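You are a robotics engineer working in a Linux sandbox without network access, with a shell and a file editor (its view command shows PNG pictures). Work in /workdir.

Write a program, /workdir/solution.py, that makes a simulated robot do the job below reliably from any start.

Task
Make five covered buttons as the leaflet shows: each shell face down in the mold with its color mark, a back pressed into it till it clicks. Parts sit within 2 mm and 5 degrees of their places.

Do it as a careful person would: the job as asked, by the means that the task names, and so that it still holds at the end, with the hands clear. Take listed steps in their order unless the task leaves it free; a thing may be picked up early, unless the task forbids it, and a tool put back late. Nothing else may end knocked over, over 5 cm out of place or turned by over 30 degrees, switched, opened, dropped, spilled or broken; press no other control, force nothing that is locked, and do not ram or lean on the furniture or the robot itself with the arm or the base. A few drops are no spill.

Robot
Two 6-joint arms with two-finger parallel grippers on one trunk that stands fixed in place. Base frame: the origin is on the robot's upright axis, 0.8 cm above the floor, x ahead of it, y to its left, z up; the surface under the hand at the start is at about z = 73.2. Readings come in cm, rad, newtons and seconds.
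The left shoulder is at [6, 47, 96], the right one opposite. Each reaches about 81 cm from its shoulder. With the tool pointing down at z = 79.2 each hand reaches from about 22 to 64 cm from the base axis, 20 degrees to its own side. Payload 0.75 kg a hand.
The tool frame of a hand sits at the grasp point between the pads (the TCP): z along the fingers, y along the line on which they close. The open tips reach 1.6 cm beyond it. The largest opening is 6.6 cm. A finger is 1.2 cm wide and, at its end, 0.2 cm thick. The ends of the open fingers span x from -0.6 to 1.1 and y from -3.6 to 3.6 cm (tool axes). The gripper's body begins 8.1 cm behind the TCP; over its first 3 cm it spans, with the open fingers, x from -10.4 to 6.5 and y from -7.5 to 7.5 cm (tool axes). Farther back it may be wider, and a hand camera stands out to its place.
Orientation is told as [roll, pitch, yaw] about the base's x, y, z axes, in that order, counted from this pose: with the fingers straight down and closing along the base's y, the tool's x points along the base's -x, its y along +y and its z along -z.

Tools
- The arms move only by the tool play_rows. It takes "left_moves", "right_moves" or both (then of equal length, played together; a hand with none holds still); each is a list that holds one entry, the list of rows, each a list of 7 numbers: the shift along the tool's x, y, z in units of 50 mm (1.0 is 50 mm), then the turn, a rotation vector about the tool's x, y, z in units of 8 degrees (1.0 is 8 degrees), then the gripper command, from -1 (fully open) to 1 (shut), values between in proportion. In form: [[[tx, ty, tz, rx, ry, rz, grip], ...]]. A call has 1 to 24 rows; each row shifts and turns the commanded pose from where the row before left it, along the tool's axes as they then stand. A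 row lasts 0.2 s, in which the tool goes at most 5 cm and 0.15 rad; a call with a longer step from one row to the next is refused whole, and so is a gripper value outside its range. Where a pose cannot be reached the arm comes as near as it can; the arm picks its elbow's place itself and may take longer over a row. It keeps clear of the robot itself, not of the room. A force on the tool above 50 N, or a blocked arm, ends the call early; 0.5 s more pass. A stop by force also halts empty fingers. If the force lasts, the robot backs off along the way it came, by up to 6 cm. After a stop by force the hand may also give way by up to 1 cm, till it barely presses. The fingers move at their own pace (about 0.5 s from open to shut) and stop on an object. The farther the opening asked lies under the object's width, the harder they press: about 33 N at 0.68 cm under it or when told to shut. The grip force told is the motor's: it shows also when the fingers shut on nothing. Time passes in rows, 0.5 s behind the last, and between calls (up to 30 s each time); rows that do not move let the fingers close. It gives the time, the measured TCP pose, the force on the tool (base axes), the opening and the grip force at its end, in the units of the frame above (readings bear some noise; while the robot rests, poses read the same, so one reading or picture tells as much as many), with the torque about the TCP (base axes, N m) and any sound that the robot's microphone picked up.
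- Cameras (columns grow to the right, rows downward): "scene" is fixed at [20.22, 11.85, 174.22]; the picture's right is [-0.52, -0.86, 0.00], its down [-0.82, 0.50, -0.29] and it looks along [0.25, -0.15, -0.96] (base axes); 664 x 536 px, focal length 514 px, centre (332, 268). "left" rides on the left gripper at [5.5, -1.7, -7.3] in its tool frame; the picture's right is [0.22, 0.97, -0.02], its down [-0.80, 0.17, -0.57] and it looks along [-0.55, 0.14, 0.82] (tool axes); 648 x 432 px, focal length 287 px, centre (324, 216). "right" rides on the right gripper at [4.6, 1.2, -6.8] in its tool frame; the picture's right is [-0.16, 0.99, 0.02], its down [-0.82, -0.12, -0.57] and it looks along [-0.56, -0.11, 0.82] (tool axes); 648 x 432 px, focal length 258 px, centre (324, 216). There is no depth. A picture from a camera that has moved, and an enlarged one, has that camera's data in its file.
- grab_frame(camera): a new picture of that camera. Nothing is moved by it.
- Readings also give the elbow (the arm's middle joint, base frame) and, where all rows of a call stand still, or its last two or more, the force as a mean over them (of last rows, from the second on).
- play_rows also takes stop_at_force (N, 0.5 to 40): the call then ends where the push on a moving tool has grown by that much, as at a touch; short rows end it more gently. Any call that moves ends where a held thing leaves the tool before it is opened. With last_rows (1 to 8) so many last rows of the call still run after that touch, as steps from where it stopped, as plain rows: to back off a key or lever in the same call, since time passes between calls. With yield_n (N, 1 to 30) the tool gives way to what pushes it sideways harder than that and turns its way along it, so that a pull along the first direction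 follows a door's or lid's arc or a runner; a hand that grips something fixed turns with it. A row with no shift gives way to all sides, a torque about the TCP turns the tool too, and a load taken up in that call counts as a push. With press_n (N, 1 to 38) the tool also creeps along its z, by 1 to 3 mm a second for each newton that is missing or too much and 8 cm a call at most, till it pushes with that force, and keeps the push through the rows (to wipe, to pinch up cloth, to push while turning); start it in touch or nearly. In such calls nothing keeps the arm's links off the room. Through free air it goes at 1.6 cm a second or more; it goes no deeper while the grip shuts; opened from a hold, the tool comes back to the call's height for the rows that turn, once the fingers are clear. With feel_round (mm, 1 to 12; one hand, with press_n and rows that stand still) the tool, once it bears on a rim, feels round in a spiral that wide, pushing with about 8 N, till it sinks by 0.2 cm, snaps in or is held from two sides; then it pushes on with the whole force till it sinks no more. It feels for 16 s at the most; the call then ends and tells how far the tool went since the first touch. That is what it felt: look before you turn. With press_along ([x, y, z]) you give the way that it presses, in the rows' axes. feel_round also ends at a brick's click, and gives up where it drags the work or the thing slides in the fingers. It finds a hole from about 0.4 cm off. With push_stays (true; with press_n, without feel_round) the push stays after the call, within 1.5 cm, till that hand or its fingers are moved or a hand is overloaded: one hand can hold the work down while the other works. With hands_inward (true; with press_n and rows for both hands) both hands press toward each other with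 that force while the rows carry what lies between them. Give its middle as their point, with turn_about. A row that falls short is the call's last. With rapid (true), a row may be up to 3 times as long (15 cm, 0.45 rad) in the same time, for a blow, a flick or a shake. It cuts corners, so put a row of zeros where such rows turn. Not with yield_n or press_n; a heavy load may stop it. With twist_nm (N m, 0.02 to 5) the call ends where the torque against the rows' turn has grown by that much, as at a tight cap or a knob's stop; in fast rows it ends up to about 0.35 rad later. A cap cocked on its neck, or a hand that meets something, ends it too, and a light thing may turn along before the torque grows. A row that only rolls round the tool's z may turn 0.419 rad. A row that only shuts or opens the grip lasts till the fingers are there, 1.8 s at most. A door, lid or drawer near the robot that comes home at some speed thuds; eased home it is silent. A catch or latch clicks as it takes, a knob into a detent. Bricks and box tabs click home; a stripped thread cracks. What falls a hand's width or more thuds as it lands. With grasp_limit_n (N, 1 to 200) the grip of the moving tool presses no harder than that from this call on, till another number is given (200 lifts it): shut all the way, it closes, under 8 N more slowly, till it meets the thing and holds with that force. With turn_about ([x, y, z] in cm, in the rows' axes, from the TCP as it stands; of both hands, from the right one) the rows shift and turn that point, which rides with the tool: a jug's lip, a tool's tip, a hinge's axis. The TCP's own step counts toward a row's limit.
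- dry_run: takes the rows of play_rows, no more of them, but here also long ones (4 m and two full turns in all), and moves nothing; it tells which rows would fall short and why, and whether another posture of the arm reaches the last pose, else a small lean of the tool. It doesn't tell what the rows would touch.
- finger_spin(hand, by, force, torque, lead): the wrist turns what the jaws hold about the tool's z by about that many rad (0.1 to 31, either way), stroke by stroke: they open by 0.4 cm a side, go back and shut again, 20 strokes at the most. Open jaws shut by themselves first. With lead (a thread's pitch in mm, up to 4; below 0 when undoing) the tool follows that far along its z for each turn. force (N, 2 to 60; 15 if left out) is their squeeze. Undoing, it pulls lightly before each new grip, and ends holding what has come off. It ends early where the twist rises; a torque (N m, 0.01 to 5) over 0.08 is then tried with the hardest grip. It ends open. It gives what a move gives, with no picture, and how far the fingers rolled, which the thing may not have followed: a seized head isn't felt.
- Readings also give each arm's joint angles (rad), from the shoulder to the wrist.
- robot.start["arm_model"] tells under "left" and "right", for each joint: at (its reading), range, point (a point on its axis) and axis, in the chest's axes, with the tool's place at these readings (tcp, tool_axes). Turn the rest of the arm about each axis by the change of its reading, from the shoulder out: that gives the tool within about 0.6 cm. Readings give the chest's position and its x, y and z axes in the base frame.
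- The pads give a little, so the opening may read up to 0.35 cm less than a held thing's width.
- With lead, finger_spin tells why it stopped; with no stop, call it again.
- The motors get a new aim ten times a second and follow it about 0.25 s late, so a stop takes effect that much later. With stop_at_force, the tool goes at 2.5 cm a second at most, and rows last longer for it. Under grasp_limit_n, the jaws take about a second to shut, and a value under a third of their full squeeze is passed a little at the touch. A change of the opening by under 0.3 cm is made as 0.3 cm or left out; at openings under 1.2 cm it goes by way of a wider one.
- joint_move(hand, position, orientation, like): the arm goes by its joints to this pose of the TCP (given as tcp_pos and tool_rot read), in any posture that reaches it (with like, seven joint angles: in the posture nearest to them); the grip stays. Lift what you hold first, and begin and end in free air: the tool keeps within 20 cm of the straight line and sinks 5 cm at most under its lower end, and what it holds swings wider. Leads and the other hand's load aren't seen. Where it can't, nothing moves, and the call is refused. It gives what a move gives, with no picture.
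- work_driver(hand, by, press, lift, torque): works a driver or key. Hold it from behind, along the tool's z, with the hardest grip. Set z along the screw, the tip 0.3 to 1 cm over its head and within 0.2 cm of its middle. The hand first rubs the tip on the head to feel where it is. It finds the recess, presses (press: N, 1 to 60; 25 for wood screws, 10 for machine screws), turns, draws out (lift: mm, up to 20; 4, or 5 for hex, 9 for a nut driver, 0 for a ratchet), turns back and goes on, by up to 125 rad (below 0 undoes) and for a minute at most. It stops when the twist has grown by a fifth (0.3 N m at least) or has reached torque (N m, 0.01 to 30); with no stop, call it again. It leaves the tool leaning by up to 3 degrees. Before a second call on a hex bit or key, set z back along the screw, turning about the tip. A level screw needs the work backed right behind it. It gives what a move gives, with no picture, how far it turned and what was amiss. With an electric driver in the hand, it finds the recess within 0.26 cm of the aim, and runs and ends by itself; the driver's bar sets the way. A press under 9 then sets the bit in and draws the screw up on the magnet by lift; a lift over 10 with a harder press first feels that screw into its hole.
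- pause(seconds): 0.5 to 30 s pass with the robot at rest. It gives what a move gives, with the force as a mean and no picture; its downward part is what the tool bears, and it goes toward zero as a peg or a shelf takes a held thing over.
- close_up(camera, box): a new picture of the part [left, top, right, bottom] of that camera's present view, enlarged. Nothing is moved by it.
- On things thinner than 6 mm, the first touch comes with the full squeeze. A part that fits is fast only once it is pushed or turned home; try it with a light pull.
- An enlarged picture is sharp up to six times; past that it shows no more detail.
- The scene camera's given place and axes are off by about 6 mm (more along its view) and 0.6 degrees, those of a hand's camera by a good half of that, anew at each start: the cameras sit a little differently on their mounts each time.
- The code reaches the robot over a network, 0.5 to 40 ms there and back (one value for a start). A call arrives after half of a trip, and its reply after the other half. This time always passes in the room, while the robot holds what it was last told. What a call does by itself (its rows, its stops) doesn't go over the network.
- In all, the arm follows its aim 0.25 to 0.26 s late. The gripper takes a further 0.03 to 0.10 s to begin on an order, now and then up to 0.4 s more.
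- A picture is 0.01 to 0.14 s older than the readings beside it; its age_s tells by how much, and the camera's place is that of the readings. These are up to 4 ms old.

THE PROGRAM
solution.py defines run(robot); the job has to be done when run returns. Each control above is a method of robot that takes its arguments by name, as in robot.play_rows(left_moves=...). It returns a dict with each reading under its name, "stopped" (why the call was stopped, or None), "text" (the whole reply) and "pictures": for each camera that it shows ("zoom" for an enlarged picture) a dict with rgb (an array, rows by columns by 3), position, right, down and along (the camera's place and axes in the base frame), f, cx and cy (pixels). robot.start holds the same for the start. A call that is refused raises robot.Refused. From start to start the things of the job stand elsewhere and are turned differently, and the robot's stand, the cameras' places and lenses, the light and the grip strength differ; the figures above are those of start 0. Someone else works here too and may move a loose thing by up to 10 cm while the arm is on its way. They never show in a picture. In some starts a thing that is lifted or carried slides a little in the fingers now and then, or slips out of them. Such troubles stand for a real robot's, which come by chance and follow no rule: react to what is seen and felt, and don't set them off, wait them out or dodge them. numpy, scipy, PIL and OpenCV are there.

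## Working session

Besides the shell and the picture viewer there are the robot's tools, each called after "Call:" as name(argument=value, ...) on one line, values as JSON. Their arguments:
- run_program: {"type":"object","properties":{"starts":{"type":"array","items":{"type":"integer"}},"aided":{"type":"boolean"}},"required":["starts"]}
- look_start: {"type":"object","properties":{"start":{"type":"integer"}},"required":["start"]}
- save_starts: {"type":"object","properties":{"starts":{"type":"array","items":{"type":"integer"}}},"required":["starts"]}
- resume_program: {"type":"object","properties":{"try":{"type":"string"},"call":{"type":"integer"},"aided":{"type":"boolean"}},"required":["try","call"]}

Start 0 reads:
t: 0.0
left_tcp_pos: [33.19, 12.04, 100.78]
left_tool_rot: [0.014, 0.01, -0.003]
left_contact_force: [1.0, 0.7, 0.7]
left_torque: [0.02, 0.06, 0.02]
left_gripper_width: 6.6
left_gripper_force: 0.0
left_joint angles: [0.909, 0.305, 0.0, 1.335, 0.0, 1.518, 0.906]
left_elbow: [15.0, 35.4, 122.81]
right_tcp_pos: [36.23, -20.55, 104.04]
right_tool_rot: [-0.007, 0.014, 0.007]
right_contact_force: [0.3, 0.1, -0.7]
right_torque: [-0.03, 0.04, 0.03]
right_gripper_width: 6.6
right_gripper_force: 0.0
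right_joint angles: [0.717, 0.154, 0.0, 1.44, 0.003, 1.564, 0.71]
right_elbow: [13.91, -40.09, 124.68]
chest position: [-0.02, -0.02, 96.0]
chest axes: [[1.0, -0.0002, 0.0], [0.0002, 1.0, 0.0], [0.0, 0.0, 1.0]]
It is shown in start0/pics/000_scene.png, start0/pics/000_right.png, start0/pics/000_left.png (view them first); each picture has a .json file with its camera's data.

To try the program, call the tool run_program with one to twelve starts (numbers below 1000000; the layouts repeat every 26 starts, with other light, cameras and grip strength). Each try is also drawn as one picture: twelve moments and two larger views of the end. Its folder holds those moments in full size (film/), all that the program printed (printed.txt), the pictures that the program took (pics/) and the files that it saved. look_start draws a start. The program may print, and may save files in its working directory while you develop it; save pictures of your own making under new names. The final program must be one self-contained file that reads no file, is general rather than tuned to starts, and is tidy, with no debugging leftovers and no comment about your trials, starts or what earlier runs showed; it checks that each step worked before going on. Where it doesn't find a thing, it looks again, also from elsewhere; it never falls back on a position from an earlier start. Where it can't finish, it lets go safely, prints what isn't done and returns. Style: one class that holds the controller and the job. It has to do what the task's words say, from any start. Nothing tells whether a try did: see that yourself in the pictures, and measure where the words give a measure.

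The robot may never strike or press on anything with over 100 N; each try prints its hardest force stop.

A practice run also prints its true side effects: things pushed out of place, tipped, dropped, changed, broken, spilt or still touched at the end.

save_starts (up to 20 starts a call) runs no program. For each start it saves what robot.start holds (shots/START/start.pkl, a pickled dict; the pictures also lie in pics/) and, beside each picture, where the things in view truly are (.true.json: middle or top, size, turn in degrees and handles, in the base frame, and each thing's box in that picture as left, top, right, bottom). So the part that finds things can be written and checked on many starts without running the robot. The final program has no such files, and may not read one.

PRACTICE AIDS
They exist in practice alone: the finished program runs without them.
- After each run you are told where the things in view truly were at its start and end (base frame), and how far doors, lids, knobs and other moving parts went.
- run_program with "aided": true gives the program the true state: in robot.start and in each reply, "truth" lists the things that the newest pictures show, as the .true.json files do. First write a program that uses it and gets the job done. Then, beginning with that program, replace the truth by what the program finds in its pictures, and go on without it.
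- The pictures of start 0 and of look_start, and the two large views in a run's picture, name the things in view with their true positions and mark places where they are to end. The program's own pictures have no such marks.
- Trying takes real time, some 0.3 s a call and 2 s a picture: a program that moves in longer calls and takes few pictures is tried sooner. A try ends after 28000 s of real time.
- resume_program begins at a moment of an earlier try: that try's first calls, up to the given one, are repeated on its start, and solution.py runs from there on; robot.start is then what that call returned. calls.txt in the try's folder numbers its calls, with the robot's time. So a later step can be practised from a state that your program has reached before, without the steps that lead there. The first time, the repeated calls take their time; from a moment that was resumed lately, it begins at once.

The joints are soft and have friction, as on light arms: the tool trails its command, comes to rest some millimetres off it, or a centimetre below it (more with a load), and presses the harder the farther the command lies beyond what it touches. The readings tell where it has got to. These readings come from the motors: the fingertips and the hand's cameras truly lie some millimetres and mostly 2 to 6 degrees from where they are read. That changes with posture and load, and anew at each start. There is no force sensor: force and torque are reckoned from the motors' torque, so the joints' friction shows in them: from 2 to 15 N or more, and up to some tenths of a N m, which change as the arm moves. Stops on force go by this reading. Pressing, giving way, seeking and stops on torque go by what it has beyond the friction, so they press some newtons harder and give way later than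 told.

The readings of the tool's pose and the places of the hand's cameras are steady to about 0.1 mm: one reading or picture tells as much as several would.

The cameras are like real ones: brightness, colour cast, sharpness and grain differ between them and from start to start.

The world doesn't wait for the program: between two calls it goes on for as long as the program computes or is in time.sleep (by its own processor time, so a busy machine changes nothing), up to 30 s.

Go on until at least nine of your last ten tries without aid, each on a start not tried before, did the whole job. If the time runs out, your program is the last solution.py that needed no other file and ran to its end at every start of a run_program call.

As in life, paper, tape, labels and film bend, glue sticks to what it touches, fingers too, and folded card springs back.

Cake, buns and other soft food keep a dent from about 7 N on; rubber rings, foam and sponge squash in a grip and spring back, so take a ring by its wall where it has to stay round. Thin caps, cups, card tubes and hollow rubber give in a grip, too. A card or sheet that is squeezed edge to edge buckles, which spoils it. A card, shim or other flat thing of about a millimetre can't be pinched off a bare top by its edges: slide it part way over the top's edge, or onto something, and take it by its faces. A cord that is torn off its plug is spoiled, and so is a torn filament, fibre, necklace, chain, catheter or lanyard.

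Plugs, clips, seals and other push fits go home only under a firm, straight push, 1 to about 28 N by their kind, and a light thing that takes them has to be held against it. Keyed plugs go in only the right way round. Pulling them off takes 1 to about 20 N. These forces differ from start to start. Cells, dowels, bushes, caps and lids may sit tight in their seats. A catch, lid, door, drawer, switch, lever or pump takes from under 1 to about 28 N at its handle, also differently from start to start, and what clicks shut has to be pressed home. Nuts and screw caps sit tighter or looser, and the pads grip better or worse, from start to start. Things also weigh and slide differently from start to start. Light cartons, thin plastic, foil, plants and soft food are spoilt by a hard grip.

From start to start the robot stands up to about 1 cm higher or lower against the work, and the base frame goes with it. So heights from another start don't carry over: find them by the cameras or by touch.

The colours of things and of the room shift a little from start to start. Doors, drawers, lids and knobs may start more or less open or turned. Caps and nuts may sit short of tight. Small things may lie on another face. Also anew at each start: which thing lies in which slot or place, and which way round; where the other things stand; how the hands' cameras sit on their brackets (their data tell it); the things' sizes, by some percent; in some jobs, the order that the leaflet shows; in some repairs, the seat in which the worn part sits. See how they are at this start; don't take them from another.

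```bash
cd /workdir; ls -laR . | head -50; cat start0/pics/*.json; nproc; free -g; python3 -c "import cv2, scipy, numpy; print(cv2.__version__, scipy.__version__, numpy.__version__)"
```

```text
.:
total 16
drwxr-xr-x  4 agent agent 4096 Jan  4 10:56 .
drwxr-xr-x 22 root  root  4096 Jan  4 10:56 ..
drwxr-xr-x  2 agent agent 4096 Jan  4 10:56 pics
drwxr-xr-x  3 agent agent 4096 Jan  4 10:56 start0

./pics:
total 8
drwxr-xr-x 2 agent agent 4096 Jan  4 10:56 .
drwxr-xr-x 4 agent agent 4096 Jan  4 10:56 ..

./start0:
total 12
drwxr-xr-x 3 agent agent 4096 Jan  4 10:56 .
drwxr-xr-x 4 agent agent 4096 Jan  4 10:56 ..
drwxr-xr-x 2 agent agent 4096 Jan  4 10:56 pics

./start0/pics:
total 1408
drwxr-xr-x 2 agent agent   4096 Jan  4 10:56 .
drwxr-xr-x 3 agent agent   4096 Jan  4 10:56 ..
-rw-r--r-- 1 agent agent    195 Jan  1  1970 000_left.json
-rw-r--r-- 1 agent agent 448914 Jan  1  1970 000_left.png
-rw-r--r-- 1 agent agent    195 Jan  1  1970 000_right.json
-rw-r--r-- 1 agent agent 411746 Jan  1  1970 000_right.png
-rw-r--r-- 1 agent agent    197 Jan  1  1970 000_scene.json
-rw-r--r-- 1 agent agent 556653 Jan  1  1970 000_scene.png
{"position": [27.7, 10.19, 108.17], "right": [-0.2177, 0.9754, 0.0326], "down": [0.8114, 0.1624, 0.5615], "along": [0.5424, 0.1486, -0.8269], "f": 286.8, "cx": 324.0, "cy": 216.0, "age_s": 0.039}{"position": [31.72, -19.41, 110.95], "right": [0.1509, 0.988, -0.0317], "down": [0.824, -0.108, 0.5561], "along": [0.546, -0.1101, -0.8305], "f": 258.5, "cx": 324.0, "cy": 216.0, "age_s": 0.055}{"position": [20.22, 11.85, 174.22], "right": [-0.5181, -0.8553, 0.0], "down": [-0.8184, 0.4957, -0.2907], "along": [0.2486, -0.1506, -0.9568], "f": 513.7, "cx": 332.0, "cy": 268.0, "age_s": 0.042}2
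               total        used        free      shared  buff/cache   available
Mem:               3           0           3           0           0           3
Swap:              0           0           0
4.12.0 1.16.1 2.3.5
```

View /workdir/start0/pics/000_scene.png

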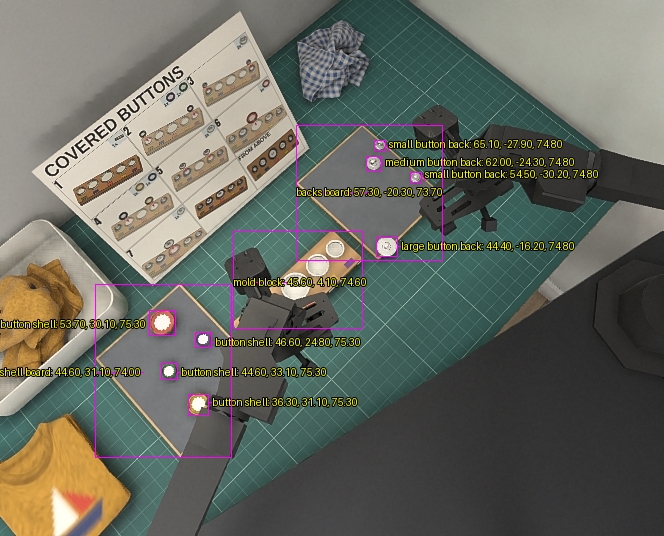

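View /workdir/start0/pics/000_right.png

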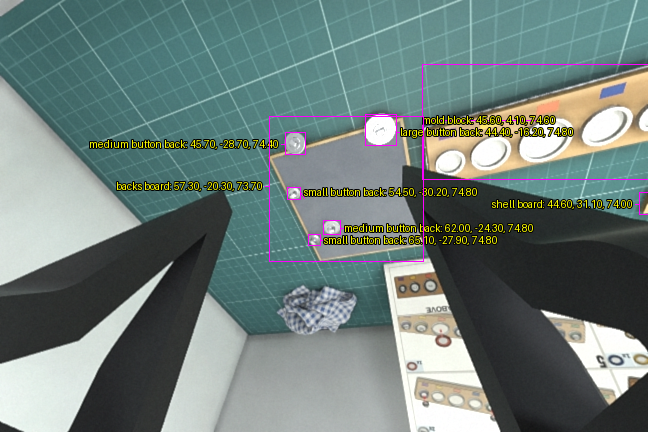

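View /workdir/start0/pics/000_left.png

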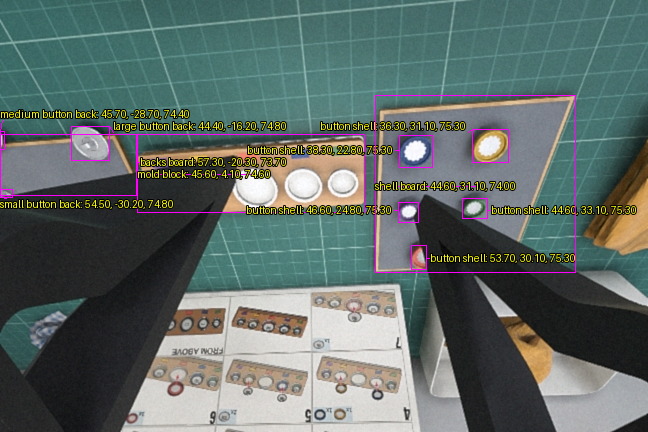

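Call:
save_starts(starts=[0,1,2,3,4,5,6,7,8,9,10,11,12,13,14,15,16,17,18,19])

```text
shots/0: start.pkl, pics/000_scene.true.json, pics/000_right.true.json, pics/000_left.true.json
shots/1: start.pkl, pics/000_scene.true.json, pics/000_right.true.json, pics/000_left.true.json
shots/2: start.pkl, pics/000_scene.true.json, pics/000_right.true.json, pics/000_left.true.json
shots/3: start.pkl, pics/000_scene.true.json, pics/000_right.true.json, pics/000_left.true.json
shots/4: start.pkl, pics/000_scene.true.json, pics/000_right.true.json, pics/000_left.true.json
shots/5: start.pkl, pics/000_scene.true.json, pics/000_right.true.json, pics/000_left.true.json
shots/6: start.pkl, pics/000_scene.true.json, pics/000_right.true.json, pics/000_left.true.json
shots/7: start.pkl, pics/000_scene.true.json, pics/000_right.true.json, pics/000_left.true.json
shots/8: start.pkl, pics/000_scene.true.json, pics/000_right.true.json, pics/000_left.true.json
shots/9: start.pkl, pics/000_scene.true.json, pics/000_right.true.json, pics/000_left.true.json
shots/10: start.pkl, pics/000_scene.true.json, pics/000_right.true.json, pics/000_left.true.json
shots/11: start.pkl, pics/000_scene.true.json, pics/000_right.true.json, pics/000_left.true.json
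shots/12: start.pkl, pics/000_scene.true.json, pics/000_right.true.json, pics/000_left.true.json
shots/13: start.pkl, pics/000_scene.true.json, pics/000_right.true.json, pics/000_left.true.json
shots/14: start.pkl, pics/000_scene.true.json, pics/000_right.true.json, pics/000_left.true.json
shots/15: start.pkl, pics/000_scene.true.json, pics/000_right.true.json, pics/000_left.true.json
shots/16: start.pkl, pics/000_scene.true.json, pics/000_right.true.json, pics/000_left.true.json
shots/17: start.pkl, pics/000_scene.true.json, pics/000_right.true.json, pics/000_left.true.json
shots/18: start.pkl, pics/000_scene.true.json, pics/000_right.true.json, pics/000_left.true.json
shots/19: start.pkl, pics/000_scene.true.json, pics/000_right.true.json, pics/000_left.true.json
```

```bash
cd /workdir; ls shots shots/0 shots/0/pics; for f in shots/0/pics/*.true.json; do echo $f; cat $f; echo; done; python3 -c "
import pickle
d=pickle.load(open('shots/0/start.pkl','rb'))
for k,v in d.items():
    if k!='pictures': print(k,':',v)
print({k:{a:(b if a!='rgb' else b.shape) for a,b in v.items()} for k,v in d['pictures'].items()})
"
```

```text
shots:
0
1
10
11
12
13
14
15
16
17
18
19
2
3
4
5
6
7
8
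9

shots/0:
pics
start.pkl

shots/0/pics:
000_left.json
000_left.png
000_left.true.json
000_right.json
000_right.png
000_right.true.json
000_scene.json
000_scene.png
000_scene.true.json
shots/0/pics/000_left.true.json
{"time_s": 0.0, "things": [{"name": "mold block", "centre": [45.6, 4.1, 74.6], "size": [27.9, 9.0, 2.9], "yaw": -76.0, "tilt": 0, "foot_top_z": [73.2, 76.1], "box": [137, 134, 364, 212]}, {"name": "button shell", "centre": [44.6, 33.1, 75.3], "size": [2.9, 2.9, 1.1], "yaw": -76.0, "tilt": 0, "foot_top_z": [74.8, 75.9], "box": [462, 198, 487, 218]}, {"name": "button shell", "centre": [38.3, 22.8, 75.3], "size": [3.8, 3.8, 1.1], "yaw": -76.0, "tilt": 0, "foot_top_z": [74.8, 75.9], "box": [399, 135, 432, 167]}, {"name": "button shell", "centre": [53.7, 30.1, 75.3], "size": [4.8, 4.8, 1.1], "yaw": -76.0, "tilt": 0, "foot_top_z": [74.8, 75.9], "box": [411, 245, 426, 269]}, {"name": "button shell", "centre": [36.3, 31.1, 75.3], "size": [3.8, 3.8, 1.1], "yaw": -76.0, "tilt": 0, "foot_top_z": [74.8, 75.9], "box": [472, 129, 508, 162]}, {"name": "button shell", "centre": [46.6, 24.8, 75.3], "size": [2.9, 2.9, 1.1], "yaw": -76.0, "tilt": 0, "foot_top_z": [74.8, 75.9], "box": [398, 202, 418, 222]}, {"name": "small button back", "centre": [65.1, -27.9, 74.8], "size": [2.3, 2.3, 1.3], "yaw": -143.0, "tilt": 0, "foot_top_z": [74.2, 75.5]}, {"name": "medium button back", "centre": [62.0, -24.3, 74.8], "size": [3.2, 3.2, 1.3], "yaw": -79.0, "tilt": 0, "foot_top_z": [74.2, 75.5]}, {"name": "large button back", "centre": [44.4, -16.2, 74.8], "size": [4.2, 4.2, 1.3], "yaw": 115.0, "tilt": 0, "foot_top_z": [74.2, 75.5], "box": [71, 126, 109, 160]}, {"name": "medium button back", "centre": [45.7, -28.7, 74.4], "size": [3.2, 3.2, 1.3], "yaw": -116.0, "tilt": 25, "foot_top_z": [72.9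, 75.9], "box": [0, 131, 4, 149]}, {"name": "small button back", "centre": [54.5, -30.2, 74.8], "size": [2.3, 2.3, 1.3], "yaw": -58.0, "tilt": 0, "foot_top_z": [74.2, 75.5], "box": [0, 189, 12, 197]}, {"name": "shell board", "centre": [44.6, 31.1, 74.0], "size": [21.4, 25.5, 1.6], "yaw": -76.0, "tilt": 0, "foot_top_z": [73.2, 74.8], "box": [375, 95, 575, 272]}, {"name": "backs board", "centre": [57.3, -20.3, 73.7], "size": [20.5, 24.4, 1.0], "yaw": -76.0, "tilt": 0, "foot_top_z": [73.2, 74.2], "box": [0, 134, 136, 195]}]}
shots/0/pics/000_right.true.json
{"time_s": 0.0, "things": [{"name": "mold block", "centre": [45.6, 4.1, 74.6], "size": [27.9, 9.0, 2.9], "yaw": -76.0, "tilt": 0, "foot_top_z": [73.2, 76.1], "box": [422, 64, 648, 179]}, {"name": "button shell", "centre": [44.6, 33.1, 75.3], "size": [2.9, 2.9, 1.1], "yaw": -76.0, "tilt": 0, "foot_top_z": [74.8, 75.9]}, {"name": "button shell", "centre": [38.3, 22.8, 75.3], "size": [3.8, 3.8, 1.1], "yaw": -76.0, "tilt": 0, "foot_top_z": [74.8, 75.9]}, {"name": "button shell", "centre": [53.7, 30.1, 75.3], "size": [4.8, 4.8, 1.1], "yaw": -76.0, "tilt": 0, "foot_top_z": [74.8, 75.9]}, {"name": "button shell", "centre": [36.3, 31.1, 75.3], "size": [3.8, 3.8, 1.1], "yaw": -76.0, "tilt": 0, "foot_top_z": [74.8, 75.9]}, {"name": "button shell", "centre": [46.6, 24.8, 75.3], "size": [2.9, 2.9, 1.1], "yaw": -76.0, "tilt": 0, "foot_top_z": [74.8, 75.9]}, {"name": "small button back", "centre": [65.1, -27.9, 74.8], "size": [2.3, 2.3, 1.3], "yaw": -143.0, "tilt": 0, "foot_top_z": [74.2, 75.5], "box": [308, 234, 320, 245]}, {"name": "medium button back", "centre": [62.0, -24.3, 74.8], "size": [3.2, 3.2, 1.3], "yaw": -79.0, "tilt": 0, "foot_top_z": [74.2, 75.5], "box": [323, 220, 340, 234]}, {"name": "large button back", "centre": [44.4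, -16.2, 74.8], "size": [4.2, 4.2, 1.3], "yaw": 115.0, "tilt": 0, "foot_top_z": [74.2, 75.5], "box": [365, 114, 396, 145]}, {"name": "medium button back", "centre": [45.7, -28.7, 74.4], "size": [3.2, 3.2, 1.3], "yaw": -116.0, "tilt": 25, "foot_top_z": [72.9, 75.9], "box": [285, 132, 305, 154]}, {"name": "small button back", "centre": [54.5, -30.2, 74.8], "size": [2.3, 2.3, 1.3], "yaw": -58.0, "tilt": 0, "foot_top_z": [74.2, 75.5], "box": [287, 187, 300, 199]}, {"name": "shell board", "centre": [44.6, 31.1, 74.0], "size": [21.4, 25.5, 1.6], "yaw": -76.0, "tilt": 0, "foot_top_z": [73.2, 74.8], "box": [639, 192, 648, 214]}, {"name": "backs board", "centre": [57.3, -20.3, 73.7], "size": [20.5, 24.4, 1.0], "yaw": -76.0, "tilt": 0, "foot_top_z": [73.2, 74.2], "box": [269, 116, 423, 261]}]}
shots/0/pics/000_scene.true.json
{"time_s": 0.0, "things": [{"name": "mold block", "centre": [45.6, 4.1, 74.6], "size": [27.9, 9.0, 2.9], "yaw": -76.0, "tilt": 0, "foot_top_z": [73.2, 76.1], "box": [233, 231, 362, 328]}, {"name": "button shell", "centre": [44.6, 33.1, 75.3], "size": [2.9, 2.9, 1.1], "yaw": -76.0, "tilt": 0, "foot_top_z": [74.8, 75.9], "box": [161, 363, 177, 379]}, {"name": "button shell", "centre": [38.3, 22.8, 75.3], "size": [3.8, 3.8, 1.1], "yaw": -76.0, "tilt": 0, "foot_top_z": [74.8, 75.9]}, {"name": "button shell", "centre": [53.7, 30.1, 75.3], "size": [4.8, 4.8, 1.1], "yaw": -76.0, "tilt": 0, "foot_top_z": [74.8, 75.9], "box": [149, 310, 175, 335]}, {"name": "button shell", "centre": [36.3, 31.1, 75.3], "size": [3.8, 3.8, 1.1], "yaw": -76.0, "tilt": 0, "foot_top_z": [74.8, 75.9], "box": [188, 394, 208, 415]}, {"name": "button shell", "centre": [46.6, 24.8, 75.3], "size": [2.9, 2.9, 1.1], "yaw": -76.0, "tilt": 0, "foot_top_z": [74.8, 75.9], "box": [195, 332, 211, 347]},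 {"name": "small button back", "centre": [65.1, -27.9, 74.8], "size": [2.3, 2.3, 1.3], "yaw": -143.0, "tilt": 0, "foot_top_z": [74.2, 75.5], "box": [374, 140, 385, 150]}, {"name": "medium button back", "centre": [62.0, -24.3, 74.8], "size": [3.2, 3.2, 1.3], "yaw": -79.0, "tilt": 0, "foot_top_z": [74.2, 75.5], "box": [366, 156, 381, 170]}, {"name": "large button back", "centre": [44.4, -16.2, 74.8], "size": [4.2, 4.2, 1.3], "yaw": 115.0, "tilt": 0, "foot_top_z": [74.2, 75.5], "box": [376, 237, 397, 256]}, {"name": "medium button back", "centre": [45.7, -28.7, 74.4], "size": [3.2, 3.2, 1.3], "yaw": -116.0, "tilt": 25, "foot_top_z": [72.9, 75.9]}, {"name": "small button back", "centre": [54.5, -30.2, 74.8], "size": [2.3, 2.3, 1.3], "yaw": -58.0, "tilt": 0, "foot_top_z": [74.2, 75.5], "box": [410, 172, 421, 182]}, {"name": "shell board", "centre": [44.6, 31.1, 74.0], "size": [21.4, 25.5, 1.6], "yaw": -76.0, "tilt": 0, "foot_top_z": [73.2, 74.8], "box": [95, 284, 231, 457]}, {"name": "backs board", "centre": [57.3, -20.3, 73.7], "size": [20.5, 24.4, 1.0], "yaw": -76.0, "tilt": 0, "foot_top_z": [73.2, 74.2], "box": [296, 125, 442, 260]}]}
stopped : None
text : t: 0.0
left_tcp_pos: [33.19, 12.04, 100.78]
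left_tool_rot: [0.014, 0.01, -0.003]
left_contact_force: [1.0, 0.7, 0.7]
left_torque: [0.02, 0.06, 0.02]
left_gripper_width: 6.6
left_gripper_force: 0.0
left_joint angles: [0.909, 0.305, 0.0, 1.335, 0.0, 1.518, 0.906]
left_elbow: [15.0, 35.4, 122.81]
right_tcp_pos: [36.23, -20.55, 104.04]
right_tool_rot: [-0.007, 0.014, 0.007]
right_contact_force: [0.3, 0.1, -0.7]
right_torque: [-0.03, 0.04, 0.03]
right_gripper_width: 6.6
right_gripper_force: 0.0
right_joint angles: [0.717, 0.154, 0.0, 1.44, 0.003, 1.564, 0.71]
right_elbow: [13.91, -40.09, 124.68]
chest position: [-0.02, -0.02, 96.0]
chest axes: [[1.0, -0.0002, 0.0], [0.0002, 1.0, 0.0], [0.0, 0.0, 1.0]]
t : 0.0
left_tcp_pos : [33.19, 12.04, 100.78]
left_tool_rot : [0.014, 0.01, -0.003]
left_contact_force : [1.0, 0.7, 0.7]
left_torque : [0.02, 0.06, 0.02]
left_gripper_width : 6.6
left_gripper_force : 0.0
left_joint angles : [0.909, 0.305, 0.0, 1.335, 0.0, 1.518, 0.906]
left_elbow : [15.0, 35.4, 122.81]
right_tcp_pos : [36.23, -20.55, 104.04]
right_tool_rot : [-0.007, 0.014, 0.007]
right_contact_force : [0.3, 0.1, -0.7]
right_torque : [-0.03, 0.04, 0.03]
right_gripper_width : 6.6
right_gripper_force : 0.0
right_joint angles : [0.717, 0.154, 0.0, 1.44, 0.003, 1.564, 0.71]
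right_elbow : [13.91, -40.09, 124.68]
chest position : [-0.02, -0.02, 96.0]
chest axes : [[1.0, -0.0002, 0.0], [0.0002, 1.0, 0.0], [0.0, 0.0, 1.0]]
arm_model : {'left': {'at': [0.91001, 0.30543, 0.0, 1.33518, 0.00017, 1.51861, 0.90513], 'range': [[-3.05433, 3.05433], [-1.81514, 1.22173], [0.0, 0.0], [0.03491, 3.10669], [-3.05433, 3.05433], [-1.8326, 2.19911], [-3.05433, 3.05433]], 'point': [[6.0, 47.0, -4.8], [6.0, 47.0, 0.0], [6.0, 47.0, 0.0], [15.02, 35.4, 26.82], [27.27, 19.64, 25.43], [33.39, 11.77, 24.73], [33.28, 11.91, 14.26]], 'axis': [[0.0, 0.0, -1.0], [0.7895, 0.6138, 0.0], [0.0, 0.0, 0.0], [0.7895, 0.6138, 0.0], [-0.6123, 0.7876, 0.0698], [0.7895, 0.6138, -0.0002], [0.011, -0.0137, 0.9998]], 'slides': [False, False, False, False, False, False, False], 'tcp': [33.18, 12.04, 4.76], 'tool_axes': [[-0.9999, 0.0039, 0.0102], [0.004, 0.9999, 0.0137], [-0.0102, 0.0137, -0.9999]]}, 'right': {'at': [0.71733, 0.15429, 0.0, 1.44025, 0.00384, 1.56329, 0.70983], 'range': [[-3.05433, 3.05433], [-1.81514, 1.22173], [0.0, 0.0], [0.03491, 3.10669], [-3.05433, 3.05433], [-1.8326, 2.19911], [-3.05433, 3.05433]], 'point': [[6.0, -47.0, -4.81], [6.0, -47.0, 0.0], [6.0, -47.0, 0.0], [13.91, -40.1, 28.73], [28.97, -26.96, 28.25], [36.51, -20.39, 28.02], [36.35, -20.47, 17.54]], 'axis': [[0.0, 0.0, 1.0], [-0.6574, 0.7536, 0.0], [0.0, 0.0, 0.0], [-0.6574, 0.7536, 0.0], [0.7534, 0.6572, -0.0237], [-0.6573, 0.7536, 0.0039], [-0.0148, -0.0078, -0.9999]], 'slides': [False, False, False, False, False, False, False], 'tcp': [36.22, -20.54, 8.04], 'tool_axes': [[-0.9999, -0.0066, 0.0141], [-0.0067, 0.9999, -0.0077], [-0.014, -0.0078, -0.9999]]}}
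{'scene': {'position': array([ 20.22,  11.85, 174.22]), 'right': array([-0.5181, -0.8553,  0.    ]), 'down': array([-0.8184,  0.4957, -0.2907]), 'along': array([ 0.2486, -0.1506, -0.9568]), 'f': 513.7, 'cx': 332.0, 'cy': 268.0, 'age_s': 0.042, 'rgb': (536, 664, 3)}, 'right': {'position': array([ 31.72, -19.41, 110.95]), 'right': array([ 0.1509,  0.988 , -0.0317]), 'down': array([ 0.824 , -0.108 ,  0.5561]), 'along': array([ 0.546 , -0.1101, -0.8305]), 'f': 258.5, 'cx': 324.0, 'cy': 216.0, 'age_s': 0.055, 'rgb': (432, 648, 3)}, 'left': {'position': array([ 27.7 ,  10.19, 108.17]), 'right': array([-0.2177,  0.9754,  0.0326]), 'down': array([0.8114, 0.1624, 0.5615]), 'along': array([ 0.5424,  0.1486, -0.8269]), 'f': 286.8, 'cx': 324.0, 'cy': 216.0, 'age_s': 0.039, 'rgb': (432, 648, 3)}}
```

Call:
save_starts(starts=[20,21,22,23,24,25,26,27,28,29,30,31])

```text
shots/20: start.pkl, pics/000_scene.true.json, pics/000_right.true.json, pics/000_left.true.json
shots/21: start.pkl, pics/000_scene.true.json, pics/000_right.true.json, pics/000_left.true.json
shots/22: start.pkl, pics/000_scene.true.json, pics/000_right.true.json, pics/000_left.true.json
shots/23: start.pkl, pics/000_scene.true.json, pics/000_right.true.json, pics/000_left.true.json
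shots/24: start.pkl, pics/000_scene.true.json, pics/000_right.true.json, pics/000_left.true.json
shots/25: start.pkl, pics/000_scene.true.json, pics/000_right.true.json, pics/000_left.true.json
shots/26: start.pkl, pics/000_scene.true.json, pics/000_right.true.json, pics/000_left.true.json
shots/27: start.pkl, pics/000_scene.true.json, pics/000_right.true.json, pics/000_left.true.json
shots/28: start.pkl, pics/000_scene.true.json, pics/000_right.true.json, pics/000_left.true.json
shots/29: start.pkl, pics/000_scene.true.json, pics/000_right.true.json, pics/000_left.true.json
shots/30: start.pkl, pics/000_scene.true.json, pics/000_right.true.json, pics/000_left.true.json
shots/31: start.pkl, pics/000_scene.true.json, pics/000_right.true.json, pics/000_left.true.json
```

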